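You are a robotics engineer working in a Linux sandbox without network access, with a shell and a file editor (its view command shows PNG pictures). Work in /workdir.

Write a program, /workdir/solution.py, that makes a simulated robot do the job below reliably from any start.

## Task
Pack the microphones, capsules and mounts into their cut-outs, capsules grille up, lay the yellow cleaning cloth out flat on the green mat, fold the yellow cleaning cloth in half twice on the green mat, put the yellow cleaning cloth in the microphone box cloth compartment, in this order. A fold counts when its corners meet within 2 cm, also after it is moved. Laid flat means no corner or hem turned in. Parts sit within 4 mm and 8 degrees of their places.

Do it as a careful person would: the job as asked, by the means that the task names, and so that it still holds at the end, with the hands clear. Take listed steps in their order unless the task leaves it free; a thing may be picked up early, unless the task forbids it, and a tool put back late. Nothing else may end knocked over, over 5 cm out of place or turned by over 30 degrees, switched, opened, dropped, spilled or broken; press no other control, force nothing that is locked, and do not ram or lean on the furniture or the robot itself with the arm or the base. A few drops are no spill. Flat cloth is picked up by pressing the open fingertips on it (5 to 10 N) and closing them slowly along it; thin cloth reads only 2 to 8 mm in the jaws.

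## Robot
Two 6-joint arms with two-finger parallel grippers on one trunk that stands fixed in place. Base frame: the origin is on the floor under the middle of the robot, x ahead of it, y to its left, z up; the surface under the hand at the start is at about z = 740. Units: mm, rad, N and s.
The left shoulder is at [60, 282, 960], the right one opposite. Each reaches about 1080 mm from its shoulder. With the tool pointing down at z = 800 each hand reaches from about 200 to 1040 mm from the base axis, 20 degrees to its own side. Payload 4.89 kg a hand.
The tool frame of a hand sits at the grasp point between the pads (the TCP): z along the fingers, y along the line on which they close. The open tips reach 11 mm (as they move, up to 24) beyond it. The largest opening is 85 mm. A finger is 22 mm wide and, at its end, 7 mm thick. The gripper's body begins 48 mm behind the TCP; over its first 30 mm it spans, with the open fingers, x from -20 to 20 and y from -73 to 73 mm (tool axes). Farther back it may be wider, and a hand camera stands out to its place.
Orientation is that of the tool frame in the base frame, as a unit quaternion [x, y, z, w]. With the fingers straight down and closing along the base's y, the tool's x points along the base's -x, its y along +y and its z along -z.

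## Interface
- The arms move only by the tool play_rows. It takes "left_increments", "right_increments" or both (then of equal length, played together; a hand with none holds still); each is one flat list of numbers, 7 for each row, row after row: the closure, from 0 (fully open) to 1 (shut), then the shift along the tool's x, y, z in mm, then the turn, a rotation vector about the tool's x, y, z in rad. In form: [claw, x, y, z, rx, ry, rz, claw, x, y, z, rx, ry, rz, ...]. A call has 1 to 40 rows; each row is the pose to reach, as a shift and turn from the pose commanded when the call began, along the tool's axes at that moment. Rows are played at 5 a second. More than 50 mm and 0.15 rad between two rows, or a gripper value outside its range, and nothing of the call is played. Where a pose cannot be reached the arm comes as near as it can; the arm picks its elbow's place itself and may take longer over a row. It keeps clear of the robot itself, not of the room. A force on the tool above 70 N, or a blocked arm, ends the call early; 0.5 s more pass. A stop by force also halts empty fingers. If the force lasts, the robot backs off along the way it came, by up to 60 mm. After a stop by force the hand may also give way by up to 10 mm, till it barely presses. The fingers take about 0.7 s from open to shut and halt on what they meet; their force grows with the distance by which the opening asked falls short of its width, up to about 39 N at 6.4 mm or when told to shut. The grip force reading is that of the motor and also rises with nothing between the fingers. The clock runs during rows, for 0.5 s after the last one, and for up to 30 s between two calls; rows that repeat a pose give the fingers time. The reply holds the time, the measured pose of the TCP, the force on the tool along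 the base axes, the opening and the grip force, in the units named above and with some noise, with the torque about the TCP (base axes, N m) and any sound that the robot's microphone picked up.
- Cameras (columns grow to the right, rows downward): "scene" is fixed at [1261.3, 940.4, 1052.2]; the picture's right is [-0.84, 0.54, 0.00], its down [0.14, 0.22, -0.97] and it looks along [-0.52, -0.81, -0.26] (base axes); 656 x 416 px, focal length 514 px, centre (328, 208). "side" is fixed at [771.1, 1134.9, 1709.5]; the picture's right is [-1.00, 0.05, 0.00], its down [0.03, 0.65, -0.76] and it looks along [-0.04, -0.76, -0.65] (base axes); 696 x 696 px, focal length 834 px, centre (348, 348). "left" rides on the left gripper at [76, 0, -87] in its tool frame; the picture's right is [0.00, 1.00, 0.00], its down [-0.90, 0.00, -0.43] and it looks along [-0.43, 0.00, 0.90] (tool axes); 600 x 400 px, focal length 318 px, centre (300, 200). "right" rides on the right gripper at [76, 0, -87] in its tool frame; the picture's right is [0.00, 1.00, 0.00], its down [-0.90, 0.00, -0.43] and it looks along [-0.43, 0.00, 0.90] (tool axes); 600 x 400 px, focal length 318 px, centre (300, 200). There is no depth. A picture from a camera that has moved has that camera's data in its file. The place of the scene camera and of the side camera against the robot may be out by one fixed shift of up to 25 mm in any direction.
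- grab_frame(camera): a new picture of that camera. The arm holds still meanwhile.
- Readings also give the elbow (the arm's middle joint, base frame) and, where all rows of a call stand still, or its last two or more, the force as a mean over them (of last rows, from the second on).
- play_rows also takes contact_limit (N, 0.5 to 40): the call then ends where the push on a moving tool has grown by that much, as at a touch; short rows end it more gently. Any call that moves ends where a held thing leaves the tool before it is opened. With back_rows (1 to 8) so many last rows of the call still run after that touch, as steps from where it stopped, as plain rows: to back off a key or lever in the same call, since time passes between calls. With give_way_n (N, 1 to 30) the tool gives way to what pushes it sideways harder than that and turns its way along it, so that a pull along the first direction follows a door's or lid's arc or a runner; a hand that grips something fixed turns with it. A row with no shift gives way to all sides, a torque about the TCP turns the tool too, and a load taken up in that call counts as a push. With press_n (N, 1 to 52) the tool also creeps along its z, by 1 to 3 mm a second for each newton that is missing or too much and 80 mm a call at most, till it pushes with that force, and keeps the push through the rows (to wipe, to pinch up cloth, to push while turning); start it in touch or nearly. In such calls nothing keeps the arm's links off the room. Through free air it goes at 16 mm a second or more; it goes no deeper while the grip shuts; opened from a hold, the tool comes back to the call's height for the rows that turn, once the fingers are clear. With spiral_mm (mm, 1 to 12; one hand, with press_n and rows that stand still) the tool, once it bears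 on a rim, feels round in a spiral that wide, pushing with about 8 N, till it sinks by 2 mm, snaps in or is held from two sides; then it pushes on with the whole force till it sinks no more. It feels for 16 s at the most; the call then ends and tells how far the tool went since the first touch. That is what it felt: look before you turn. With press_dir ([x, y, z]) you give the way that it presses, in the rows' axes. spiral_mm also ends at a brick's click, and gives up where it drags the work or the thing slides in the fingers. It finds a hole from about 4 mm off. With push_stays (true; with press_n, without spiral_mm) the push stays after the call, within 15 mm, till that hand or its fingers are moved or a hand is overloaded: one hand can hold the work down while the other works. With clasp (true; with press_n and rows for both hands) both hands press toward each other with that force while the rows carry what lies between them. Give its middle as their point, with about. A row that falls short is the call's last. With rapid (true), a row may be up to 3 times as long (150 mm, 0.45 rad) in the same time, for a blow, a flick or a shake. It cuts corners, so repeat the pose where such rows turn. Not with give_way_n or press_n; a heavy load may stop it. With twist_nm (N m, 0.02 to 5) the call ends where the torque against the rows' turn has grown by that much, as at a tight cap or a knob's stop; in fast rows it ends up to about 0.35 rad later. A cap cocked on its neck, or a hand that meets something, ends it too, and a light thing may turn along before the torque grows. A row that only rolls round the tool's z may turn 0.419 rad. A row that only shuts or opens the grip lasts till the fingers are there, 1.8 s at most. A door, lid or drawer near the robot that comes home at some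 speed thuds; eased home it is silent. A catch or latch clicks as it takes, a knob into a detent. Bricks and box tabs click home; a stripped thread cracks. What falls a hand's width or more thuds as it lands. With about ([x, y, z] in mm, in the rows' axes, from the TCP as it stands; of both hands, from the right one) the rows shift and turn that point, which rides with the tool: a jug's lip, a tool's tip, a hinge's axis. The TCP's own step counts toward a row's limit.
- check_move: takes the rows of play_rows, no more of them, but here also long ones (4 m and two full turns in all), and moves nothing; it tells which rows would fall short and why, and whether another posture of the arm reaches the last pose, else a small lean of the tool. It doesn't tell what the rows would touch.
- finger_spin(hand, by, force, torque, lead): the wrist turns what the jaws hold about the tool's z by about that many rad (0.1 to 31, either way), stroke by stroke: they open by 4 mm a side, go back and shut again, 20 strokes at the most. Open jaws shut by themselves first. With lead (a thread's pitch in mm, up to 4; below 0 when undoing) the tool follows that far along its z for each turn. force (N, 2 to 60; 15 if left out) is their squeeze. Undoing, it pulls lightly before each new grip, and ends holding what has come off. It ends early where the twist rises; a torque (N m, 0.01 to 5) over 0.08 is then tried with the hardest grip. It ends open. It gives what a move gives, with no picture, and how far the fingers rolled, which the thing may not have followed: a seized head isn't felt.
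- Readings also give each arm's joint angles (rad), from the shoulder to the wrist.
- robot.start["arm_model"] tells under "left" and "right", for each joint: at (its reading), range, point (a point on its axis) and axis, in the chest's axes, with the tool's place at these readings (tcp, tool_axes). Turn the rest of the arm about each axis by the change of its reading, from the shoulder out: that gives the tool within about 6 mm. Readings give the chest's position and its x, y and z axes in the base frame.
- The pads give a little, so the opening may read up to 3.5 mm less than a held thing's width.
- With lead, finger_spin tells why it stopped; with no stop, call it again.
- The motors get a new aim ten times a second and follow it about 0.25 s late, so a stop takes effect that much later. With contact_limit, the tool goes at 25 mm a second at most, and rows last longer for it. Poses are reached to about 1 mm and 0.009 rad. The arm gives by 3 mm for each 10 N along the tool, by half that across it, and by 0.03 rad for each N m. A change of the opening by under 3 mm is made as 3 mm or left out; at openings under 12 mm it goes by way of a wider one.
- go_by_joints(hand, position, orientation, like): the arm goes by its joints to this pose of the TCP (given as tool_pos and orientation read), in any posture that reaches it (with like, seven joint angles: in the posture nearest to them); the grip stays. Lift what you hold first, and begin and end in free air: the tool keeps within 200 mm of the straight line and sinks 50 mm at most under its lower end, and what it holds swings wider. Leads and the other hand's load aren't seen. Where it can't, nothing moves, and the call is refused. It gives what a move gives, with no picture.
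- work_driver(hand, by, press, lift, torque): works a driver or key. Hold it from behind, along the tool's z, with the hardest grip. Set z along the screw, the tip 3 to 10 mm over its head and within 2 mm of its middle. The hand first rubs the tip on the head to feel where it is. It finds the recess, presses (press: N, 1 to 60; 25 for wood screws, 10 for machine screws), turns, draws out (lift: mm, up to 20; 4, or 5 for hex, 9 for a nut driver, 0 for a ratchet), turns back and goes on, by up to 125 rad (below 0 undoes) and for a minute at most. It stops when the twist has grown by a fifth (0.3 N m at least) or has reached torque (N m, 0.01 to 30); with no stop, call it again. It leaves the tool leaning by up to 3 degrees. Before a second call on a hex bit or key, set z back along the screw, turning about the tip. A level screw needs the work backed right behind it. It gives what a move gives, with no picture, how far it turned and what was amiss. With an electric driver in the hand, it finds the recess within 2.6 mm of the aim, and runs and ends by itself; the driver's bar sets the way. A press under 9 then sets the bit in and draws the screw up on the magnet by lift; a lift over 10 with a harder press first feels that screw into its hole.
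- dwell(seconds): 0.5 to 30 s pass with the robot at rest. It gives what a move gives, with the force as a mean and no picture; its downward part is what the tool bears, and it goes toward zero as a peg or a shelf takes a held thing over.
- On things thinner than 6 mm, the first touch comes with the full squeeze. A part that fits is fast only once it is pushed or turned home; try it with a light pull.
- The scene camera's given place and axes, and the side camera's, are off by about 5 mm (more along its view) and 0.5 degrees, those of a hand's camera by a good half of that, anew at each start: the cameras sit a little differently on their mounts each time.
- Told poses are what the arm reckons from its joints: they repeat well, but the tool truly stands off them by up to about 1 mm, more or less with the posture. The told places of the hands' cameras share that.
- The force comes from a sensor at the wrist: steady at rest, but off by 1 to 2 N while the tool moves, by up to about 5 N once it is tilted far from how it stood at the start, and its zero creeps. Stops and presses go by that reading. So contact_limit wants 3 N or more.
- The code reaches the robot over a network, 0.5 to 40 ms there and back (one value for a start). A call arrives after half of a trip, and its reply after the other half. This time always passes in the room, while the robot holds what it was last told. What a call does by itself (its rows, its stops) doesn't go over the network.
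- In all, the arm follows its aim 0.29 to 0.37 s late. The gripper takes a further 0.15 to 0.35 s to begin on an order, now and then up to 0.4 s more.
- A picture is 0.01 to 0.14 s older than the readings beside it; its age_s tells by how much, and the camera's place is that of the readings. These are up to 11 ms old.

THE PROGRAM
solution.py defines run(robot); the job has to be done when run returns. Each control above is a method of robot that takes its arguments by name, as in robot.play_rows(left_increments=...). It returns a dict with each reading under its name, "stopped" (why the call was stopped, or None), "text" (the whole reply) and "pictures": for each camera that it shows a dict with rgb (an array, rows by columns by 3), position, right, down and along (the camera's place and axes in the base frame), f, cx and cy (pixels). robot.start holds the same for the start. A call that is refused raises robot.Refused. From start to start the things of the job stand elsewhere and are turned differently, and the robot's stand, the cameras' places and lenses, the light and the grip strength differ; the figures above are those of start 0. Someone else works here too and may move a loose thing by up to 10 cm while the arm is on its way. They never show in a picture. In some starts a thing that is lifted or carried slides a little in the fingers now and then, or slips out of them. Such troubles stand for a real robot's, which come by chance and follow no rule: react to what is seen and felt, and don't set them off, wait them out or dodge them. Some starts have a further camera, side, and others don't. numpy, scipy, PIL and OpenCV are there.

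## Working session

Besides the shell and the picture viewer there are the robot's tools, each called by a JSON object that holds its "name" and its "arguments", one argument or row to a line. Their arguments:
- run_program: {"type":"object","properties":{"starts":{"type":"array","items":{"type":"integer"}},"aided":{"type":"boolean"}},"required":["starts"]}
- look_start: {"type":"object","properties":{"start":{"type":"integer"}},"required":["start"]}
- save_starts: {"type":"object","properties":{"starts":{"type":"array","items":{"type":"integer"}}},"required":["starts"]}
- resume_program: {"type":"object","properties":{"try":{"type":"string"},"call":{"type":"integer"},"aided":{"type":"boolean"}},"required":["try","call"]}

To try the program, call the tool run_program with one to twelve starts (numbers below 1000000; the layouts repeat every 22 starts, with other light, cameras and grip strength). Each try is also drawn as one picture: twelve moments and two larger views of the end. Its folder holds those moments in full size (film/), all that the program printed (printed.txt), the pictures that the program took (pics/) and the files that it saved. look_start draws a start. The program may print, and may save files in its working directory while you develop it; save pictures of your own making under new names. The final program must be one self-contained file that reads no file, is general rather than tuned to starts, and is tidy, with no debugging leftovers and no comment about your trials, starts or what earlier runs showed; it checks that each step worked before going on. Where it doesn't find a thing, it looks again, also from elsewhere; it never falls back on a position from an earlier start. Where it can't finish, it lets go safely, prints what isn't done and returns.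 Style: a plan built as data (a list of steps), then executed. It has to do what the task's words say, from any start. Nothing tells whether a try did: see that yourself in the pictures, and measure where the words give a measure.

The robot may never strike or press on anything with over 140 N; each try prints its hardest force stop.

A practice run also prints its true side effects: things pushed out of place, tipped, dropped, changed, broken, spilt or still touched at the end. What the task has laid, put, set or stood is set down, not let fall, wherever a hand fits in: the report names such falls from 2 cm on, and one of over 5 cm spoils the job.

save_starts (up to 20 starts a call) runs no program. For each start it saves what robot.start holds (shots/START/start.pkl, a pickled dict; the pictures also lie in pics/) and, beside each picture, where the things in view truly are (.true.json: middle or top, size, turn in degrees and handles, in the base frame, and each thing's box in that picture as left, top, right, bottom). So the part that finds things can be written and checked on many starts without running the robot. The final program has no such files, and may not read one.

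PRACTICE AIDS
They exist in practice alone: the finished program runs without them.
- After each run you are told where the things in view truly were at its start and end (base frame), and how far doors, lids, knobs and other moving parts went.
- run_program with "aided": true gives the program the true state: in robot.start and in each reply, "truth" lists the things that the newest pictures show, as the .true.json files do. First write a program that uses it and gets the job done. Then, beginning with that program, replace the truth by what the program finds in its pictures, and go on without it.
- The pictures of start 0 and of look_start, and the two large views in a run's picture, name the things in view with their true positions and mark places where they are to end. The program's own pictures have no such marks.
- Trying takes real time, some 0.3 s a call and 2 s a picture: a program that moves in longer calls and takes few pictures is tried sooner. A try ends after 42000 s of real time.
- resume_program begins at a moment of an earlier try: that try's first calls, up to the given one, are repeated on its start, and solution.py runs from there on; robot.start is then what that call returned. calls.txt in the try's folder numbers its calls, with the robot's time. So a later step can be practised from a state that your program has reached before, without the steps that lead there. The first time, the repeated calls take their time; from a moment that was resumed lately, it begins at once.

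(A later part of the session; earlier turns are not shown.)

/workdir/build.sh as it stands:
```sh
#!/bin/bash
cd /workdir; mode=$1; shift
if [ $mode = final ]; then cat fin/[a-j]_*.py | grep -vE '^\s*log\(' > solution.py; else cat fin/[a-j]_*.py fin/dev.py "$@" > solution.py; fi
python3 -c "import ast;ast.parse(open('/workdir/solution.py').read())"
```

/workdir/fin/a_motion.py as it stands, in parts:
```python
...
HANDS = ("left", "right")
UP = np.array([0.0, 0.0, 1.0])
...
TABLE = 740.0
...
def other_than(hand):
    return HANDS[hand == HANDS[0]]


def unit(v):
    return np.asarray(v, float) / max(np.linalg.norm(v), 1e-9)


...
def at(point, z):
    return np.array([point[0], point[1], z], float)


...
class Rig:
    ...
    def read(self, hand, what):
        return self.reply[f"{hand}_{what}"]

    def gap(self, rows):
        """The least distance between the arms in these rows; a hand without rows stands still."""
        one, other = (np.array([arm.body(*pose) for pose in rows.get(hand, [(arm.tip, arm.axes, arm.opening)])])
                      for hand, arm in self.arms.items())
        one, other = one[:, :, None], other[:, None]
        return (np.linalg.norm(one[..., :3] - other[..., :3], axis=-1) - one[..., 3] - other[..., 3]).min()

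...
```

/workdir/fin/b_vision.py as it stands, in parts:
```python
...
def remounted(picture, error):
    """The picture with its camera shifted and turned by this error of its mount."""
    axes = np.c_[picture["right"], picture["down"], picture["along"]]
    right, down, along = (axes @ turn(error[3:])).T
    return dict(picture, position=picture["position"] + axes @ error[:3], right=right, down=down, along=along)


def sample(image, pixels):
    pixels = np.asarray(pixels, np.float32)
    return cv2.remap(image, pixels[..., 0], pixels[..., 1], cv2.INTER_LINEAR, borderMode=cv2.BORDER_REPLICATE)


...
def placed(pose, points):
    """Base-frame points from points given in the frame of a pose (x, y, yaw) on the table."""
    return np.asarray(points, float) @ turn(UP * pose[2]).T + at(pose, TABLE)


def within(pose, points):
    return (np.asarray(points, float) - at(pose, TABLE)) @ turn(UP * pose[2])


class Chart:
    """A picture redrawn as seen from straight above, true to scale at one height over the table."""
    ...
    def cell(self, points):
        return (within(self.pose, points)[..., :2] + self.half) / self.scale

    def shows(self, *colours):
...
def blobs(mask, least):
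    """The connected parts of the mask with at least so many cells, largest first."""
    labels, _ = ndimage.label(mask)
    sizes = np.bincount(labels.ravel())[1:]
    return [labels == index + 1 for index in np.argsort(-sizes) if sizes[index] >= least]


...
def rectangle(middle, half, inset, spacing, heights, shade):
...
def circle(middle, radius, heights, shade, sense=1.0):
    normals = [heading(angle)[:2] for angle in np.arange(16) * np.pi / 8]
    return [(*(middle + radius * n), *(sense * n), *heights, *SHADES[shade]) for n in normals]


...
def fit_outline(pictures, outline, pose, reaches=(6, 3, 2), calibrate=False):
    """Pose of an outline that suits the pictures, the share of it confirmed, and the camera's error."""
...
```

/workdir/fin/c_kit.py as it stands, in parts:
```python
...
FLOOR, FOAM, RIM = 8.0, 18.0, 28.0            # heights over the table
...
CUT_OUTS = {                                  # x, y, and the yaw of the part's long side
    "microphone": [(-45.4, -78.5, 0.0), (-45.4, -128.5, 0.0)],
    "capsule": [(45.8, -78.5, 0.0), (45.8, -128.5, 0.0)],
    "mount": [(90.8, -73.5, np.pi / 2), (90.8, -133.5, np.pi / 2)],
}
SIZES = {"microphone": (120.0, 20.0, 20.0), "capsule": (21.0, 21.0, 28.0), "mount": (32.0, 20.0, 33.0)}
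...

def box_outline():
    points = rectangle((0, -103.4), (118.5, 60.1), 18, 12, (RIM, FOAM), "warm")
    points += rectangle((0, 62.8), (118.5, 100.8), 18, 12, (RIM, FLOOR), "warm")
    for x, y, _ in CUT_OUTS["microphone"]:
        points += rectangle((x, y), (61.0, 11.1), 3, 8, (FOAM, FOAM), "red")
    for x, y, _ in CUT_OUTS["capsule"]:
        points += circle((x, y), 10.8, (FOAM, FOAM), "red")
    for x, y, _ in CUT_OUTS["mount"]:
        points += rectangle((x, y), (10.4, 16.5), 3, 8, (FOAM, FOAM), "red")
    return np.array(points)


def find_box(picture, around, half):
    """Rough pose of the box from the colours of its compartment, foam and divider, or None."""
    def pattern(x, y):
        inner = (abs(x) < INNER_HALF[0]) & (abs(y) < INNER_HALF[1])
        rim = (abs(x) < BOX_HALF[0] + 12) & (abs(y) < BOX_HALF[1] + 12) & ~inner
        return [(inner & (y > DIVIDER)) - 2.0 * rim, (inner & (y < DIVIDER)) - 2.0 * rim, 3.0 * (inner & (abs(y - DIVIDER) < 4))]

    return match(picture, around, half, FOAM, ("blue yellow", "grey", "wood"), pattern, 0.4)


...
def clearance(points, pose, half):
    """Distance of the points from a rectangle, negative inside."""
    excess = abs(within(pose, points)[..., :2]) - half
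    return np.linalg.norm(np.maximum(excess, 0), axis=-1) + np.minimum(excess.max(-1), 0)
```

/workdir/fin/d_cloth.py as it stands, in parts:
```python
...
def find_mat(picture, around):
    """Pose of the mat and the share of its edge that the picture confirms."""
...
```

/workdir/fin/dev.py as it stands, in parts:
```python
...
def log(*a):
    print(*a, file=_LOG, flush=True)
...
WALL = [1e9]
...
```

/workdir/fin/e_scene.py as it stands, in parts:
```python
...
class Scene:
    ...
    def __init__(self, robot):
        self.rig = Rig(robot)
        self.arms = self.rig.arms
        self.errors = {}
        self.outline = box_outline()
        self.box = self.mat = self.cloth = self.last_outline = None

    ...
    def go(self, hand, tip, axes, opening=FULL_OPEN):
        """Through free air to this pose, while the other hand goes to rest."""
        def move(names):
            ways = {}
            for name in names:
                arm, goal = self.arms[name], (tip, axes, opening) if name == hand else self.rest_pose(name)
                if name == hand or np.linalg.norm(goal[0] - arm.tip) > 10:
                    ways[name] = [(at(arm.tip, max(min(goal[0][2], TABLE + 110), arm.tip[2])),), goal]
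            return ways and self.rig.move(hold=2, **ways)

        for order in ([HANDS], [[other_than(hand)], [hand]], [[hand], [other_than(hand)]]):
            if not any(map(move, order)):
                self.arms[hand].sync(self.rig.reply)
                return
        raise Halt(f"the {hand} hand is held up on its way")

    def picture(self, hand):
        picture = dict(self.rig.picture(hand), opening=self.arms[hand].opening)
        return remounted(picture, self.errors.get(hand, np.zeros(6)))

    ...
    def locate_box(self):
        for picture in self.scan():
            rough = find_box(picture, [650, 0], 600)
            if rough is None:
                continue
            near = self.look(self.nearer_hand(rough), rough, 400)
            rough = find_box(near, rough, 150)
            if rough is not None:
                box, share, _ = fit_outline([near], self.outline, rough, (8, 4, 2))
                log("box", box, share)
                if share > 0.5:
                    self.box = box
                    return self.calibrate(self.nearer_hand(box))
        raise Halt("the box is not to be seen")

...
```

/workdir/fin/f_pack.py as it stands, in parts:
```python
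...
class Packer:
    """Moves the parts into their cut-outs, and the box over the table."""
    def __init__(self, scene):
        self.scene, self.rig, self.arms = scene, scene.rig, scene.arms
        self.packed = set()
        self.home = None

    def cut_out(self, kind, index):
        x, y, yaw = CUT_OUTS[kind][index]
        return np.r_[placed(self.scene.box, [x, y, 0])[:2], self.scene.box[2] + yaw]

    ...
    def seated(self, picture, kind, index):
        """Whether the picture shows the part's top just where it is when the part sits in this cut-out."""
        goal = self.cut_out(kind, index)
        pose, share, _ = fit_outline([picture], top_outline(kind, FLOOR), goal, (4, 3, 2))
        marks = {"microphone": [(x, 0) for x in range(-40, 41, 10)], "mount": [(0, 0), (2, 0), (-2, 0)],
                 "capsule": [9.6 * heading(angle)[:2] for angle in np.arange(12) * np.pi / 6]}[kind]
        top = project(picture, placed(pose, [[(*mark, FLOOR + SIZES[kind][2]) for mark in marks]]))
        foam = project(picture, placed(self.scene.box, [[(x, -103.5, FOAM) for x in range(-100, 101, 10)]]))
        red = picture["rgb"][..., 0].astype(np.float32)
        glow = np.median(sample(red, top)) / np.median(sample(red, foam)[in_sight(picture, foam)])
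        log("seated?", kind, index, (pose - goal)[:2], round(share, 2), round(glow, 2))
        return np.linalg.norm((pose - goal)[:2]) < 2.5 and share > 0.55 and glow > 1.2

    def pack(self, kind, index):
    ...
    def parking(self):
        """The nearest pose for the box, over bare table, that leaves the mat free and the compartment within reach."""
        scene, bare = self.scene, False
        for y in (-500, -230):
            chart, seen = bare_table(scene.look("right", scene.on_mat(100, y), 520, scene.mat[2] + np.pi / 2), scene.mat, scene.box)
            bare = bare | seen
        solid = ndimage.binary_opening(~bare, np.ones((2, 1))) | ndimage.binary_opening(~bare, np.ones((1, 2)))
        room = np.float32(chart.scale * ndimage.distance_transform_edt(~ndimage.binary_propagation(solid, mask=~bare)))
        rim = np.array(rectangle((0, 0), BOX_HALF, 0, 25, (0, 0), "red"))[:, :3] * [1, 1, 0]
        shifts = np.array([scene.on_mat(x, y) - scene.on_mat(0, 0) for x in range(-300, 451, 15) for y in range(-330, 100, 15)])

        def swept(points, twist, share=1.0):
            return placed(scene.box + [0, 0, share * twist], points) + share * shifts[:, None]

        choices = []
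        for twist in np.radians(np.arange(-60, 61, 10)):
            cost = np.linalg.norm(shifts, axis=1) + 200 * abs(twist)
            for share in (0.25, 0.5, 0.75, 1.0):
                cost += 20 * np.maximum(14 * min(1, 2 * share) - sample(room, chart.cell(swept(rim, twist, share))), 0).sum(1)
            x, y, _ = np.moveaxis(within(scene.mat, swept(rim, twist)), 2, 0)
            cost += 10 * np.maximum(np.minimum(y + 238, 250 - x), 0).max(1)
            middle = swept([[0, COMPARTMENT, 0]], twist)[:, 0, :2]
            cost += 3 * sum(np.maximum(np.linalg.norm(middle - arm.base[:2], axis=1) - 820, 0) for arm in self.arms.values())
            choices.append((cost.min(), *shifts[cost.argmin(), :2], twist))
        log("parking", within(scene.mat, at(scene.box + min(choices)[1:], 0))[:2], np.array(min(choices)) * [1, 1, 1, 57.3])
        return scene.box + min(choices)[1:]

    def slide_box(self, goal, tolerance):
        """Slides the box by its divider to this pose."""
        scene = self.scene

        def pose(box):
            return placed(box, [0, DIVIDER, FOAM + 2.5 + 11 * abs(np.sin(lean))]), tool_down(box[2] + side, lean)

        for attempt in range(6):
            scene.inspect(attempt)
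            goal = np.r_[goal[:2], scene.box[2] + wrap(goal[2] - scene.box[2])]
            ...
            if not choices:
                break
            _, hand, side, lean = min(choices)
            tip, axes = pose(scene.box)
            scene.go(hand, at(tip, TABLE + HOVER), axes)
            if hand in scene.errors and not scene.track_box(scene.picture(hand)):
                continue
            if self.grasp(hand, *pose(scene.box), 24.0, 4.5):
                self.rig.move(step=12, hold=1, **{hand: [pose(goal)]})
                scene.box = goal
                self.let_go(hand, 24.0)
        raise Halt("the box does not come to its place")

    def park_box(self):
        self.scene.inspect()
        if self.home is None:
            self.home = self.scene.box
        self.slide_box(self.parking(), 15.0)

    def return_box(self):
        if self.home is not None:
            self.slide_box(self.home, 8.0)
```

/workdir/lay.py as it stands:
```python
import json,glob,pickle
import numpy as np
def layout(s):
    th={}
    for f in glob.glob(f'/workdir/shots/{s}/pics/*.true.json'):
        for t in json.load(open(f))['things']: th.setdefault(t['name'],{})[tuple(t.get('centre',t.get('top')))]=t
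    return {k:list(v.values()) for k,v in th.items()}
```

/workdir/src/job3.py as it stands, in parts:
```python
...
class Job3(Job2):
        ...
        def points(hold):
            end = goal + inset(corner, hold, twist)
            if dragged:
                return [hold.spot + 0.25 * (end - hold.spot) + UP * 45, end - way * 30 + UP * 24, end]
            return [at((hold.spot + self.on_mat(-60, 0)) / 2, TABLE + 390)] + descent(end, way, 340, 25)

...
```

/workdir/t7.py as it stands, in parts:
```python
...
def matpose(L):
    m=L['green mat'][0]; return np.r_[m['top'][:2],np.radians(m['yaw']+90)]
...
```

```bash
cd /workdir; python3 - <<'E'
import re
p='fin/e_scene.py'; s=open(p).read()
s=s.replace('''        for order in ([HANDS], [[other_than(hand)], [hand]], [[hand], [other_than(hand)]]):
''','''        if self.rig.gap({}) < 50:
            self.rig.move(**{name: [(arm.tip + 70 * unit(at(arm.tip - self.arms[other_than(name)].tip, 0)) + 30 * UP,)]
                             for name, arm in self.arms.items()})
        for order in ([HANDS], [[other_than(hand)], [hand]], [[hand], [other_than(hand)]]):
''')
open(p,'w').write(s)
E
./build.sh dev; python3 - <<'E'
import numpy as np,dv
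from lay import layout
from t7 import matpose
np.set_printoptions(precision=0,suppress=True)
for n in range(22):
    L=layout(n); m=matpose(L); b=L['microphone box'][0]
    bx=dv.within(m,np.r_[b['centre'][:2],740])[:2]
    others=[(k[:14],dv.within(m,np.r_[(t.get('centre') or t.get('middle') or t.get('top'))[:2],740])[:2].round().tolist()) for k,v in L.items() for t in v if not any(w in k for w in('micro','capsule','mount','mat','yellow')) and (t.get('centre') or t.get('middle') or t.get('top'))]
    print(n,bx,round((b['yaw']-np.degrees(m[2])+180)%360-180),others if n in(5,14) else '')
E
grep -h parking /tmp/f*/log.txt | head -30
```

```text
0 [ -70. -347.] -4 
1 [ 122. -291.] -79 
2 [  86. -228.] -67 
3 [ 151. -278.] -82 
4 [  24. -262.] -98 
5 [ 117. -266.] -157 [('blue jack plug', [283.0, -612.0]), ('blue jack plug', [283.0, -577.0]), ('blue jack lead', [168.0, -595.0]), ('red jack plug', [283.0, -543.0]), ('red jack plug', [283.0, -506.0]), ('red jack lead', [168.0, -525.0])]
6 [ -24. -212.] 80 
7 [  -6. -225.] -149 
8 [ 117. -291.] -78 
9 [  86. -275.] -39 
10 [ 116. -235.] 52 
11 [ 112. -257.] 137 
12 [  29. -269.] -35 
13 [  91. -335.] 93 
14 [  21. -242.] -151 [('blue jack lead', [168.0, -595.0]), ('red jack lead', [168.0, -525.0]), ('blue jack plug', [283.0, -577.0]), ('blue jack plug', [283.0, -612.0]), ('red jack plug', [283.0, -543.0]), ('red jack plug', [283.0, -506.0])]
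15 [  93. -278.] 63 
16 [  61. -276.] 87 
17 [ -76. -206.] -5 
18 [ 144. -341.] -92 
19 [  83. -267.] 157 
20 [ 103. -317.] 81 
21 [  62. -262.] -123 
parking [ -55.  -422.1] [ 76.5 -42.4 -63.6   0. ]
parking [ 121.5 -366.4] [109.9 -53.  -53.1 -10. ]
parking [  25.8 -369.7] [ 301.9 -159.1  -31.9   40. ]
parking [   6.5 -377.4] [ 353.3 -159.1  -10.7  -40. ]
parking [ -46.3 -419.3] [ 272.4 -159.1  -53.1   30. ]
parking [ 120.3 -365.1] [ 76.2  -0.  -42.4   0. ]
parking [  21.3 -346.9] [503.9 -74.3 -74.2  60. ]
parking [  92.9 -368. ] [215.7   0.  -90.   30. ]
parking [ -14.4 -380.9] [ 181.8 -127.3  -21.3   10. ]
parking [ -45.6 -430.7] [ 227.  -137.9 -180.3    0. ]
parking [ 129.1 -355.7] [152.2 -21.2   0.    0. ]
parking [  53.5 -372.2] [425.3 -95.5 -53.  -60. ]
parking [ 116.3 -362.7] [ 266.4  -74.3 -116.7  -20. ]
parking [ 117.4 -362.5] [105.4 -21.2 -42.4  10. ]
parking [ -13.  -381.6] [ 302.9 -137.9  -31.9   40. ]
parking [ -14.5 -383. ] [ 219.  -190.9   42.3    0. ]
parking [  24.1 -366.7] [161.6 -74.2 -74.2  10. ]
parking [ -62.5 -355.8] [ 856.9 -190.9   63.7  -20. ]
parking [ -24.1 -362. ] [ 195.1 -106.  -106.1   10. ]
parking [   9.2 -359.6] [ 406.9  -84.8 -106.1   60. ]
parking [  86.5 -365.7] [135.8 -74.2 -31.8 -10. ]
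parking [  85.2 -365.1] [265.8 -63.6 -63.7 -50. ]
```

```bash
cd /workdir; sed -i 's/for twist in np.radians(np.arange(-60, 61, 10)):/for twist in np.radians(np.arange(-90, 91, 5)):/; s/for x in range(-300, 451, 15) for y in range(-330, 100, 15)\]/for x in range(-300, 451, 15) for y in range(-330, 100, 8)]/' fin/f_pack.py; ./build.sh dev; OMP_NUM_THREADS=1 python3 fake6.py 2>&1 | sed 's/  */ /g' | cut -c1-230
```

```text
0 t=270 cpu=11 parking [ -55. -421.1] [ 75.5 -41.7 -62.9 0. ]; DRAW; S-1 -36; S1 90; S1 0; S1 88; D 90; D 0; D -4
1 t=281 cpu=10 parking [ 121.5 -365.4] [108.9 -52.3 -52.4 -10. ]; DRAW; S-1 -36; S1 90; S1 0; S1 88; D 90; D 0; D 91
2 t=283 cpu=10 parking [ 116.3 -365.7] [ 239.4 -76.4 -118.8 -20. ]; DRAW; S-1 -36; S1 90; S1 0; S1 88; D 90; D 0; D 93
3 t=281 cpu=11 parking [ 90.5 -368. ] [ 147.1 -106.1 -21.3 -5. ]; DRAW; S-1 -36; S1 90; S1 0; S1 88; D 90; D 0; D 93
4 t=276 cpu=9 parking [ 24.1 -367.7] [152.6 -75. -75. 10. ]; DRAW; S-1 -36; S1 90; S1 0; S1 88; D 90; D 0; D 92
5 t=1820 cpu=99 parking [ 87.5 -323.8] [757.3 -62.2 -19.8 70. ]; DRAW; S-1 -36; S1 90; S1 0; S1 88; D 90; DRAPE False 0; FAILED fold it in half again the hands can't reach the line of the fold; S1 0; S1 -90; S1 -90; S1 -90; S1 -90
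6 t=276 cpu=10 parking [ -24.1 -366. ] [ 188.9 -108.9 -108.9 10. ]; DRAW; S-1 -36; S1 90; S1 0; S1 88; D 90; D 0; D 90
7 t=274 cpu=10 parking [ 9.2 -362.6] [ 379.8 -86.9 -108.3 60. ]; DRAW; S-1 -36; S1 90; S1 0; S1 88; D 90; D 0; D 91
8 t=276 cpu=11 parking [ 86.5 -364.7] [144.8 -73.5 -31.1 -10. ]; DRAW; S-1 -36; S1 90; S1 0; S1 88; D 90; D 0; D 92
9 t=280 cpu=12 parking [ 85.2 -365.1] [265.8 -63.6 -63.7 -50. ]; DRAW; S-1 -36; S1 90; S1 0; S1 88; D 90; D 0; D 91
10 t=282 cpu=16 parking [ 145.8 -364.7] [ 281.6 -70.7 -113.2 40. ]; DRAW; S-1 -36; S1 90; S1 0; S1 88; D 90; D 0; D 92
11 t=285 cpu=9 parking [ 156.5 -363.4] [ 294.2 -43. -106.8 -45. ]; DRAW; S-1 -36; S1 90; S1 0; S1 88; D 90; D 0; D 92
12 t=279 cpu=10 parking [ -31.3 -439.3] [ 263. -162.6 -77.9 15. ]; DRAW; S-1 -36; S1 90; S1 0; S1 88; D 90; D 0; D -20
13 t=278 cpu=11 parking [ 90.3 -369.1] [ 66.5 -24. -24. 0. ]; DRAW; S-1 -36; S1 90; S1 0; S1 88; D 90; D 0; D 93
14 t=273 cpu=10 parking [ 21.3 -347.9] [494.9 -75. -74.9 60. ]; DRAW; S-1 -36; S1 90; S1 0; S1 88; D 90; D 0; D 89
15 t=276 cpu=6 parking [ 92.9 -368. ] [215.7 0. -90. 30. ]; S-1 0; S1 144; S1 90; S1 0; S1 88; D 90; D 0; D 93; MEET -19 99
16 t=275 cpu=12 parking [ 90.6 -365.9] [130.2 -42.4 -84.9 5. ]; DRAW; S-1 -36; S1 90; S1 0; S1 88; D 90; D 0; D 92
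17 t=272 cpu=9 parking [ -45.6 -423.7] [ 220.1 -132.9 -175.4 0. ]; DRAW; S-1 -36; S1 90; S1 0; S1 88; D 90; D 0; D -5
18 t=279 cpu=11 parking [ 114.1 -366.7] [ 98.7 -39.6 2.8 5. ]; DRAW; S-1 -36; S1 90; S1 0; S1 88; D 90; D 0; D 93
19 t=287 cpu=8 parking [ 113.5 -365.2] [348.1 -48.1 -90.5 -65. ]; FETCH left; S-1 -36; S1 90; S1 0; S1 88; D 90; D 0; D 92
20 t=272 cpu=10 parking [ 87.4 -367.5] [ 92.1 -46. -24.8 10. ]; DRAW; S-1 -36; S1 90; S1 0; S1 88; D 90; D 0; D 91
21 t=275 cpu=8 parking [ 92. -367.6] [233. -53.7 -96.2 35. ]; DRAW; S-1 -36; S1 90; S1 0; S1 88; D 90; D 0; D 92
All steps are done.
All steps are done.
All steps are done.
All steps are done.
All steps are done.
All steps are done.
All steps are done.
All steps are done.
All steps are done.
All steps are done.
All steps are done.
All steps are done.
All steps are done.
All steps are done.
All steps are done.
All steps are done.
All steps are done.
fold it in half again: the hands can't reach the line of the fold
lay the cloth out flat: the cloth does not come to lie flat
lay the cloth out flat: the cloth does not come to lie flat
lay the cloth out flat: the cloth does not come to lie flat
lay the cloth out flat: the cloth does not come to lie flat
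lay the cloth out flat: the cloth does not come to lie flat
lay the cloth out flat: the cloth does not come to lie flat
lay the cloth out flat: the cloth does not come to lie flat
lay the cloth out flat: the cloth does not come to lie flat
lay the cloth out flat: the cloth does not come to lie flat
lay the cloth out flat: the cloth does not come to lie flat
lay the cloth out flat: the cloth does not come to lie flat
lay the cloth out flat: the cloth does not come to lie flat
lay the cloth out flat: the cloth does not come to lie flat
Not done: lay the cloth out flat; fold the cloth in half; fold it in half again; put it in its compartment
All steps are done.
All steps are done.
All steps are done.
All steps are done.
```

```bash
cd /workdir; python3 - <<'E'
p='fin/f_pack.py'; s=open(p).read()
a=s.index("        def swept(points, twist, share=1.0):"); b=s.index("            x, y, _ = np.moveaxis(within(scene.mat, swept(rim, twist)), 2, 0)")
s=s[:a]+'''        def swept(points, twist, share=1.0):
            return placed(scene.box + [0, 0, twist], points) + share * shifts[:, None]

        def crowding(rims, margin):
            return 20 * np.maximum(margin - sample(room, chart.cell(rims)), 0).sum(1)

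        choices = []
        for twist in np.radians(np.arange(-90, 91, 5)):
            turning = [placed(scene.box + [0, 0, share * twist], rim) for share in (0.25, 0.5, 0.75, 1.0)]
            cost = (np.linalg.norm(shifts, axis=1) + 200 * abs(twist) + crowding(turning, 7).sum()
                    + sum(crowding(swept(rim, twist, share), margin) for share, margin in ((0.33, 9), (0.67, 14), (1.0, 14))))
'''+s[b:]
s=s.replace('''    def slide_box(self, goal, tolerance):
        """Slides the box by its divider to this pose."""''','''    def slide_box(self, goal, tolerance, turn_first):
        """Slides the box by its divider to this pose; it is turned on the spot, before or after that."""''')
s=s.replace('''            choices = []
            for (hand, arm), side, lean in itertools.product(self.arms.items(), (0, np.pi), np.arange(-0.5, 0.51, 0.05)):
                poses = [pose(box) for box in np.linspace(scene.box, goal, 4)]
''','''            between = np.r_[scene.box[:2], goal[2]] if turn_first else np.r_[goal[:2], scene.box[2]]
            path, choices = np.r_[np.linspace(scene.box, between, 4), np.linspace(between, goal, 4)[1:]], []
            for (hand, arm), side, lean in itertools.product(self.arms.items(), (0, np.pi), np.arange(-0.5, 0.51, 0.05)):
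                poses = [pose(box) for box in path]
''')
s=s.replace("**{hand: [pose(goal)]})","**{hand: [pose(box) for box in path[1:]]})")
s=s.replace("self.slide_box(self.parking(), 15.0)","self.slide_box(self.parking(), 15.0, True)").replace("self.slide_box(self.home, 8.0)","self.slide_box(self.home, 8.0, False)")
open(p,'w').write(s)
E
./build.sh dev; OMP_NUM_THREADS=1 python3 fake6.py 2>&1 | grep -v "All steps" | sed 's/  */ /g;s/DRAW; S-1 -36; S1 90; S1 0; S1 88; D 90; D 0;/../' | cut -c1-200
```

```text
0 t=272 cpu=11 parking [ -55. -421.1] [ 75.5 -41.7 -62.9 0. ]; .. D -4
1 t=283 cpu=10 parking [ 121.5 -365.4] [108.9 -52.3 -52.4 -10. ]; .. D 91
2 t=284 cpu=10 parking [ 116.3 -365.7] [ 239.4 -76.4 -118.8 -20. ]; .. D 93
3 t=284 cpu=11 parking [ 90.5 -368. ] [ 147.1 -106.1 -21.3 -5. ]; .. D 93
4 t=277 cpu=9 parking [ 24.1 -367.7] [152.6 -75. -75. 10. ]; .. D 92
5 t=278 cpu=9 parking [ 27.5 -371.8] [ 393.6 -138.6 -11.3 70. ]; .. D 93
6 t=278 cpu=9 parking [ -24.1 -366. ] [ 188.9 -108.9 -108.9 10. ]; .. D 90
7 t=275 cpu=10 parking [ -65.8 -418.6] [ 325.2 -179.5 -94.9 -35. ]; .. D -4
8 t=278 cpu=10 parking [ 86.5 -364.7] [144.8 -73.5 -31.1 -10. ]; .. D 92
9 t=286 cpu=12 parking [ 85.2 -365.1] [265.8 -63.6 -63.7 -50. ]; .. D 91
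10 t=285 cpu=16 parking [ 145.8 -364.7] [ 281.6 -70.7 -113.2 40. ]; .. D 92
11 t=287 cpu=9 parking [ 156.5 -363.4] [ 294.2 -43. -106.8 -45. ]; .. D 92
12 t=281 cpu=9 parking [ -31.3 -439.3] [ 285.1 -162.6 -77.9 15. ]; .. D -20
13 t=279 cpu=11 parking [ 90.3 -369.1] [ 66.5 -24. -24. 0. ]; .. D 93
14 t=277 cpu=10 parking [ 21.3 -363.9] [350.9 -86.3 -86.2 60. ]; .. D 89
15 t=279 cpu=6 parking [ 92.9 -368. ] [215.7 0. -90. 30. ]; S-1 0; S1 144; S1 90; S1 0; S1 88; D 90; D 0; D 93; MEET -19 99
16 t=277 cpu=12 parking [ 90.6 -365.9] [130.2 -42.4 -84.9 5. ]; .. D 92
17 t=274 cpu=9 parking [ -60.6 -423.7] [ 218.5 -143.5 -164.7 0. ]; .. D -5
18 t=281 cpu=11 parking [ 114.1 -366.7] [ 98.7 -39.6 2.8 5. ]; .. D 93
19 t=289 cpu=8 parking [ 113.5 -365.2] [348.1 -48.1 -90.5 -65. ]; FETCH left; S-1 -36; S1 90; S1 0; S1 88; D 90; D 0; D 92
20 t=274 cpu=10 parking [ 87.4 -367.5] [ 92.1 -46. -24.8 10. ]; .. D 91
21 t=278 cpu=8 parking [ 92. -367.6] [233. -53.7 -96.2 35. ]; .. D 92
```

```bash
cd /workdir; cat > u1.py <<'E'
"""Loads the final-form code as a module F, with picture loader."""
import pickle,cv2,numpy as np,glob,types,sys
F=types.ModuleType('F'); src=''.join(open(f).read() for f in sorted(glob.glob('/workdir/fin/[a-j]_*.py')))
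F.log=lambda *a: print(*a) if F.VERB else None; F.VERB=False
exec(compile(src,'fin','exec'),F.__dict__)
np.set_printoptions(precision=1,suppress=True,linewidth=200,legacy='1.25')
def load(f):
    d=pickle.load(open(f,'rb')); d['rgb']=cv2.imdecode(d['png'],cv2.IMREAD_COLOR)
    for k in('position','right','down','along'): d[k]=np.array(d[k],float)
    h='left' if 'left' in f.split('/')[-1] else 'right'; d['hand']=h
    d['opening']=d['reading'].get(h+'_opening',85)
    return d
E
ls runs | tail -30 | tr '\n' ' '; grep -v '^  #' runs/033_start101/log.txt | head -12; ls runs/033_start101 | tr '\n' ' '; grep -n "mat" runs/018_start7/log.txt | head
```

```text
018_start20 018_start3 018_start7 018_start9 019_start1 020_start1 021_start1 022_start1 023_start1 024_start1 025_start1 026_start1 027_start1 028_start1 029_start1 030_start1 031_start1 032_start1 033_start101 033_start1100 033_start1211 033_start1322 033_start212 033_start323 033_start434 033_start545 033_start656 033_start767 033_start878 033_start989 box [670.7  52.2   0.8] 0.7962085308056872
calib left [670.9  50.6] 48.5 0.97 [-1.5 -1.3  7.6] [-0.37, 0.24, -0.16]
track [0.2 0.4] -0.05 0.95
track [-0.2 -0.1] -0.02 0.86
grasp microphone left [52.3  0.1 -0. ] 16.0 [-25.4  59.8  16. ]
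track [-0.1 -0.3] 0.07 0.8
probe 0 0 [ 0.7 -0.1  2.5] [0.04, -0.02, 0.01]
track [0.5 0. ] -0.03 0.9
seated? microphone 1 [-0.  -0.1] 1.0 2.56
PACKED microphone 1 43.3
track [-0.3  0.1] 0.03 0.87
track [ 1.  -0.1] 0.01 0.65
calls.txt film film.png log.txt p001_left.pkl p002_left.pkl p003_left.pkl p004_left.pkl p005_left.pkl p006_left.pkl p007_left.pkl p008_left.pkl p009_left.pkl p010_left.pkl p011_left.pkl p012_left.pkl p013_left.pkl p014_left.pkl p015_left.pkl p016_left.pkl p017_left.pkl p018_left.pkl p019_left.pkl p020_left.pkl p021_left.pkl p022_left.pkl p023_left.pkl p024_left.pkl p025_left.pkl p026_left.pkl p027_left.pkl p028_left.pkl p029_left.pkl p030_left.pkl p031_left.pkl p032_left.pkl pics printed.txt solution.py 157:mat None 0.0
164:mat None 0.0
169:mat None 0.0
174:mat None 0.0
179:mat None 0.0
185:    job.locate_mat(); job.shift_box(job.parking(),15)
187:  File "solution.py", line 958, in locate_mat
188:    raise Halt("the mat is not to be seen")
189:<run_path>.Halt: the mat is not to be seen
```

```bash
cd /workdir; cat > u2.py <<'E'
from u1 import *
import re
for f in sorted(glob.glob('runs/018_start7/p03[2-9]*.pkl')):
    p=load(f); ch=F.Chart(p,np.array([650.,0,0]),700.,0.,5.)
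    for g in F.blobs(ch.shows('green'),400)[:1]:
        a=ch.points[g].mean(0); print(f[-14:],round(p['position'][2]-740),F.find_mat(p,a))
class S: pass
for d in sorted(glob.glob('runs/033_*')):
    L=open(d+'/log.txt').read()
    err={m[1]:np.r_[np.array(m[2].split(),float),np.radians(eval(m[3]))] for m in re.finditer(r'calib (\w+) \[[^\]]*\] \S+ \S+ \[([^\]]*)\] (\[[^\]]*\])',L)}
    fs=sorted(glob.glob(d+'/p*.pkl')); hi=[f for f in fs[7:] if load(f)['position'][2]>1020]
    out=[]
    for f in (hi[1],hi[-1]):
        p=load(f); p=F.remounted(p,err[p['hand']]); T=p['truth']; b=[t for t in T if t['name']=='microphone box'][0]
        box,share,_=F.fit_outline([p],F.box_outline(),np.r_[b['centre'][:2],np.radians(b['yaw'])],(5,3,2))
        sc=S(); sc.box=box; sc.rig=sc.arms=None; P=F.Packer(sc); rec=[]
        F.log=lambda *a: rec.append(a)
        for k in F.CUT_OUTS:
            for i in (0,1):
                g=P.cut_out(k,i); near=min([np.linalg.norm(np.array(t['centre'][:2])-g[:2]) for t in T if 'centre' in t and k in t['name'] and 'box' not in t['name']] or [99])
                ok=P.seated(p,k,i); a=rec[-1]
                out.append(f"{k[:2]}{'IN' if near<4 else 'no'}{'' if ok==(near<4) else '!!'} {np.linalg.norm(a[3]):.1f}/{a[4]}/{a[5]:.1f}")
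        out.append(f'|{share:.2f}|')
    print(d[14:],' '.join(out))
E
python3 u2.py
```

```text
/p032_left.pkl 528 (array([851.4, 280.4,   5.5]), 0.7)
/p033_left.pkl 560 (array([850.4, 281.2,   5.5]), 0.7692307692307693)
/p035_left.pkl 526 (array([850.9, 285.1,   5.5]), 0.6666666666666666)
/p036_left.pkl 559 (array([850.5, 281.2,   5.5]), 0.7837837837837838)
p037_right.pkl 528 (None, 0.0)
/p038_left.pkl 560 (array([851. , 280.4,   5.5]), 0.7419354838709677)
/p039_left.pkl 552 (array([905.1, 331.5,   5.5]), 0.7647058823529411)
101 mino 0.0/0.0/0.6 miIN!! 0.5/0.08/2.6 cano 5.4/0.44/0.5 cano 3.4/0.25/1.0 mono 1.8/0.06/0.0 mono 2.1/0.31/0.1 |0.87| miIN!! 0.4/0.5/3.0 miIN!! 0.5/0.5/2.8 caIN 0.8/1.0/3.1 caIN 0.9/1.0/2.6 moIN 1.3/0.94/3.8 moIN 1.9/0.81/2.4 |0.62|
1100 mino 2.1/0.25/0.6 miIN 0.3/1.0/2.8 cano 6.7/0.44/0.5 cano 9.3/0.5/0.6 mono 4.9/0.19/0.8 mono 4.5/0.31/1.0 |0.86| miIN 0.9/1.0/3.0 miIN 0.4/1.0/3.0 caIN 0.6/1.0/2.1 caIN 1.3/1.0/2.0 moIN 0.4/0.81/2.9 moIN 0.0/0.88/2.7 |0.65|
1211 mino 1.9/0.42/0.5 miIN 0.1/1.0/3.7 cano 2.6/0.44/0.5 cano 1.2/0.19/1.1 mono 0.7/0.5/0.5 mono 3.0/0.4/0.4 |0.78| miIN 0.2/1.0/4.0 miIN 0.3/1.0/4.0 caIN 0.6/1.0/3.3 caIN 0.5/1.0/3.5 moIN 0.9/1.0/4.1 moIN 1.3/1.0/4.1 |0.59|
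1322 mino 6.0/0.42/0.5 miIN!! 0.3/0.5/3.6 cano 6.4/0.5/0.6 cano 2.4/0.25/1.0 mono 4.8/0.5/0.8 mono 4.7/0.38/1.0 |0.85| miIN 0.6/1.0/3.8 miIN 0.1/1.0/3.8 caIN 1.3/1.0/2.4 caIN 1.3/1.0/2.5 moIN 0.2/1.0/2.6 moIN 0.3/1.0/3.6 |0.51|
212 mino 3.8/0.17/0.6 miIN 0.5/0.67/3.2 cano 2.9/0.44/0.4 cano 3.2/0.25/1.0 mono 1.9/0.19/0.5 mono 3.3/0.5/0.3 |0.86| miIN 0.6/1.0/3.4 miIN 1.1/1.0/3.3 caIN 0.7/1.0/3.2 caIN 0.6/1.0/2.9 moIN 0.6/0.94/3.4 moIN 0.3/1.0/3.4 |0.66|
323 mino 0.9/0.92/0.6 miIN 0.5/1.0/3.0 cano 2.3/0.38/0.5 cano 8.7/0.38/0.4 mono 0.5/0.44/0.5 mono 1.7/0.44/0.3 |0.92| miIN 1.0/1.0/3.7 miIN 0.9/1.0/3.4 caIN 1.0/1.0/3.1 caIN 0.6/1.0/2.8 moIN 0.4/0.81/3.4 moIN 0.3/1.0/3.0 |0.72|
434 mino 1.8/0.5/0.6 miIN!! 0.0/0.17/2.8 cano 4.7/0.44/0.5 cano 6.8/0.44/0.5 mono 2.4/0.31/0.1 mono 5.7/0.25/0.2 |0.92| miIN!! 0.4/0.5/2.8 miIN!! 0.7/0.08/2.7 caIN 0.0/1.0/2.8 caIN 1.2/1.0/2.4 moIN 0.8/1.0/3.3 moIN 1.3/0.81/2.1 |0.66|
545 mino 1.4/0.5/0.6 miIN!! 0.3/0.17/3.0 cano 5.0/0.44/0.4 cano 6.4/0.19/0.9 mono 3.7/0.19/0.2 mono 1.6/0.31/0.8 |0.89| miIN!! 0.3/0.5/3.5 miIN!! 0.1/0.5/3.0 caIN 0.8/1.0/2.3 caIN 0.8/1.0/2.1 moIN 1.7/0.94/2.7 moIN 1.2/0.88/2.4 |0.68|
656 mino 0.1/1.0/0.6 miIN 0.2/1.0/3.2 cano 2.6/0.38/0.5 cano 4.3/0.19/1.0 mono 0.3/0.44/0.5 mono 3.1/0.25/0.1 |0.84| miIN 0.2/1.0/3.3 miIN 0.2/1.0/3.3 caIN 0.7/1.0/3.2 caIN 0.9/1.0/3.2 moIN 0.6/1.0/3.3 moIN 0.8/1.0/3.3 |0.66|
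767 mino 3.3/0.42/0.6 miIN 0.8/1.0/2.8 cano 2.8/0.38/0.5 cano 4.9/0.19/1.1 mono 3.4/0.44/0.5 mono 2.6/0.5/0.5 |0.88| miIN 0.5/1.0/2.8 miIN 0.8/1.0/2.9 caIN 0.8/1.0/2.9 caIN 0.2/1.0/2.7 moIN 0.1/1.0/3.0 moIN 0.4/0.94/3.0 |0.71|
878 mino 0.0/0.0/0.6 miIN!! 0.4/0.5/2.8 cano 6.5/0.5/0.6 cano 6.0/0.12/1.0 mono 6.2/0.25/0.8 mono 5.0/0.31/0.9 |0.86| miIN 0.3/1.0/2.9 miIN 0.2/1.0/2.9 caIN 0.8/1.0/2.1 caIN 0.6/1.0/1.9 moIN 1.2/0.94/2.5 moIN 2.0/0.81/1.7 |0.55|
989 mino 0.8/0.92/0.5 miIN 0.7/0.75/3.0 cano 2.4/0.44/0.5 cano 2.8/0.19/0.9 mono 3.8/0.44/0.4 mono 3.2/0.5/0.4 |0.87| miIN 0.3/0.92/3.6 miIN 0.4/0.92/3.2 caIN 0.6/1.0/3.6 caIN 0.8/1.0/3.5 moIN 0.9/1.0/3.8 moIN 0.5/1.0/3.8 |0.77|
```

```bash
cd /workdir; cat > u3.py <<'E'
from u1 import *
import re
full=F.box_outline(); R=[]
for d in sorted(glob.glob('runs/033_*')):
    L=open(d+'/log.txt').read()
    err={m[1]:np.r_[np.array(m[2].split(),float),np.radians(eval(m[3]))] for m in re.finditer(r'calib (\w+) \[[^\]]*\] \S+ \S+ \[([^\]]*)\] (\[[^\]]*\])',L)}
    for f in sorted(glob.glob(d+'/p*.pkl'))[7:]:
        p=load(f)
        if p['hand'] not in err: continue
        p=F.remounted(p,err[p['hand']]); T=p['truth']; b=[t for t in T if t['name']=='microphone box'][0]; tb=np.r_[b['centre'][:2],np.radians(b['yaw'])]
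        keep=np.ones(len(full),bool); n=0
        for k in F.CUT_OUTS:
            for x,y,a in F.CUT_OUTS[k]:
                g=F.placed(tb,[x,y,0])
                if min([np.linalg.norm(np.array(t['centre'])-g-[0,0,8+F.SIZES[k][2]/2]) for t in T if 'centre' in t and k in t['name'] and 'box' not in t['name']] or [99])<6:
                    n+=1; keep&=F.clearance(np.c_[full[:,:2],np.zeros(len(full))],[x,y,a],np.divide(F.SIZES[k][:2],2))>3
        r=[n,p['position'][2]>1020]
        for o in(full,full[keep]):
            box,share,_=F.fit_outline([p],o,tb,(5,3,2)); e=F.within(tb,F.placed(box,[90,-100,0]))[:2]-[90,-100]; r+=[*e,share]
        R.append(r)
R=np.array(R)
np.set_printoptions(precision=2)
for hi in(0,1):
  for n in range(7):
    r=R[(R[:,0]==n)&(R[:,1]==hi)]
    if len(r): print(hi,n,len(r),'mean',r[:,2:].mean(0),'sd',r[:,2:].std(0),'min',r[:,[4,7]].min(0))
E
python3 u3.py; grep -h -E "^(grasp|probe)" runs/033_start{101,212,434,545}/log.txt | awk '{ if ($1=="grasp") printf "\n%s %s:", $2,$3; else printf " (%s,%s)", $2,$3}'
```

```text
0 0 29 mean [0.68 0.89 0.86 0.68 0.89 0.86] sd [1.04 1.15 0.07 1.04 1.15 0.07] min [0.74 0.74]
0 1 38 mean [0.35 0.34 0.74 0.33 0.36 0.78] sd [0.97 1.06 0.12 0.98 1.1  0.13] min [0.52 0.58]
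0 2 39 mean [0.45 0.67 0.76 0.36 0.65 0.86] sd [0.92 1.12 0.09 0.91 1.14 0.08] min [0.62 0.7 ]
0 3 40 mean [0.48 0.65 0.77 0.36 0.57 0.88] sd [1.04 1.18 0.08 1.01 1.18 0.07] min [0.57 0.71]
0 4 37 mean [0.61 0.74 0.76 0.57 0.74 0.85] sd [0.72 1.11 0.07 0.76 1.13 0.09] min [0.64 0.67]
0 5 38 mean [0.34 0.38 0.75 0.13 0.33 0.87] sd [1.01 1.21 0.15 1.09 1.26 0.1 ] min [0.54 0.67]
0 6 12 mean [0.5  0.62 0.58 0.38 0.54 0.9 ] sd [0.62 1.08 0.07 0.7  1.15 0.07] min [0.45 0.77]
1 0 12 mean [0.38 0.64 0.95 0.38 0.64 0.95] sd [1.02 1.32 0.03 1.02 1.32 0.03] min [0.87 0.87]
1 1 14 mean [0.5  0.7  0.86 0.49 0.68 0.93] sd [1.09 1.27 0.04 1.09 1.27 0.05] min [0.76 0.82]
1 2 14 mean [0.3  0.79 0.75 0.28 0.77 0.9 ] sd [1.18 1.24 0.06 1.18 1.25 0.06] min [0.64 0.78]
1 3 16 mean [0.23 0.31 0.75 0.25 0.3  0.9 ] sd [1.15 1.21 0.07 1.1  1.21 0.08] min [0.61 0.74]
1 4 13 mean [0.59 0.65 0.73 0.57 0.64 0.88] sd [0.92 1.29 0.06 0.91 1.29 0.09] min [0.62 0.68]
1 5 14 mean [0.4  0.56 0.7  0.34 0.49 0.87] sd [1.03 1.19 0.06 1.05 1.19 0.1 ] min [0.6  0.66]
1 6 12 mean [0.72 0.57 0.65 0.6  0.42 0.84] sd [1.05 1.26 0.07 1.18 1.27 0.09] min [0.51 0.64]

microphone left: (0,0)
microphone left: (0,0)
mount left: (0,0) (1,0) (-1,0) (0,1) (0,-1) (1,1) (-1,-1)
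mount left: (0,0) (1,0) (-1,0)
capsule left: (0,0) (1,0)
capsule left: (0,0) (1,0) (-1,0)
microphone left: (0,0)
microphone left: (0,0)
mount left: (0,0) (1,0) (-1,0) (0,1) (0,-1)
mount left: (0,0)
capsule left: (0,0) (1,0) (-1,0) (0,1)
capsule left: (0,0)
microphone left: (0,0)
microphone left: (0,0)
mount left: (0,0)
mount left: (0,0) (1,0) (-1,0)
capsule left: (0,0)
capsule left: (0,0)
microphone left: (0,0)
microphone left: (0,0)
mount left: (0,0) (1,0) (-1,0) (0,1) (0,-1) (1,1) (-1,-1)
mount left: (0,0) (1,0) (-1,0)
capsule left: (0,0)
capsule left: (0,0)
```

```bash
cd /workdir; python3 - <<'E'
p='fin/c_kit.py'; s=open(p).read()
a=s.index("def box_outline():"); b=s.index("def find_box(")
s=s[:a]+'''def box_outline(filled):
    """The edges of the box's two halves, and of the cut-outs but for the filled ones."""
    points = rectangle((0, -103.4), (118.5, 60.1), 18, 12, (RIM, FOAM), "warm")
    points += rectangle((0, 62.8), (118.5, 100.8), 18, 12, (RIM, FLOOR), "warm")
    for kind, index in itertools.product(CUT_OUTS, (0, 1)):
        middle, half = CUT_OUTS[kind][index][:2], {"microphone": (61.0, 11.1), "mount": (10.4, 16.5)}.get(kind)
        if (kind, index) not in filled:
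            points += rectangle(middle, half, 3, 8, (FOAM, FOAM), "red") if half else circle(middle, 10.8, (FOAM, FOAM), "red")
    return np.array(points)


'''+s[b:]
open(p,'w').write(s)
p='fin/e_scene.py'; s=open(p).read()
s=s.replace("        self.outline = box_outline()\n","        self.packed = set()\n").replace("self.outline,","box_outline(self.packed),")
open(p,'w').write(s)
p='fin/f_pack.py'; s=open(p).read()
s=s.replace("        self.packed = set()\n","").replace("self.packed","self.scene.packed")
s=s.replace('''        return np.linalg.norm((pose - goal)[:2]) < 2.5 and share > 0.55 and glow > 1.2
''','''        ends_blurred = kind == "microphone" and picture["position"][2] > TABLE + 260
        return np.linalg.norm((pose - goal)[:2]) < 2.5 and (share > 0.55 or ends_blurred) and glow > 1.3
''')
open(p,'w').write(s)
E
grep -h "seated?" runs/033_*/log.txt | awk '{print $2, $(NF-1), $NF}' | sort -k3 -n | head -5; grep -n "outline" fin/e_scene.py | head; cat > wall.py <<'E'
WALL[0]=900
E
./build.sh dev wall.py; OMP_NUM_THREADS=1 python3 fake6.py 3 7 2>&1 | cut -c1-200
```

```text
capsule 1.0 1.84
mount 1.0 1.92
capsule 1.0 2.06
mount 1.0 2.14
mount 1.0 2.14
21:        self.box = self.mat = self.cloth = self.last_outline = None
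85:                box, share, _ = fit_outline([near], box_outline(self.packed), rough, (8, 4, 2))
104:        box, share, error = fit_outline(pictures, box_outline(self.packed), self.box, (14, 7, 3, 2), True)
112:        box, share, _ = fit_outline([picture], box_outline(self.packed), self.box, (5, 3, 2))
146:        """The outline of the whole cloth, whose edge lies at this level, seen from so high above."""
152:            outline, whole = yellow_area(picture, around, height=level)
153:            if outline is None:
156:            self.cloth = (outline.min(0) + outline.max(0)) / 2
158:                self.last_outline = outline
159:                return outline
3 t=284 cpu=12 parking [  90.5 -368. ] [ 147.1 -106.1  -21.3   -5. ]; DRAW; S-1 -36; S1 90; S1 0; S1 88; D 90; D 0; D 93
7 t=275 cpu=10 parking [ -65.8 -418.6] [ 325.2 -179.5  -94.9  -35. ]; DRAW; S-1 -36; S1 90; S1 0; S1 88; D 90; D 0; D -4
All steps are done.
All steps are done.
```

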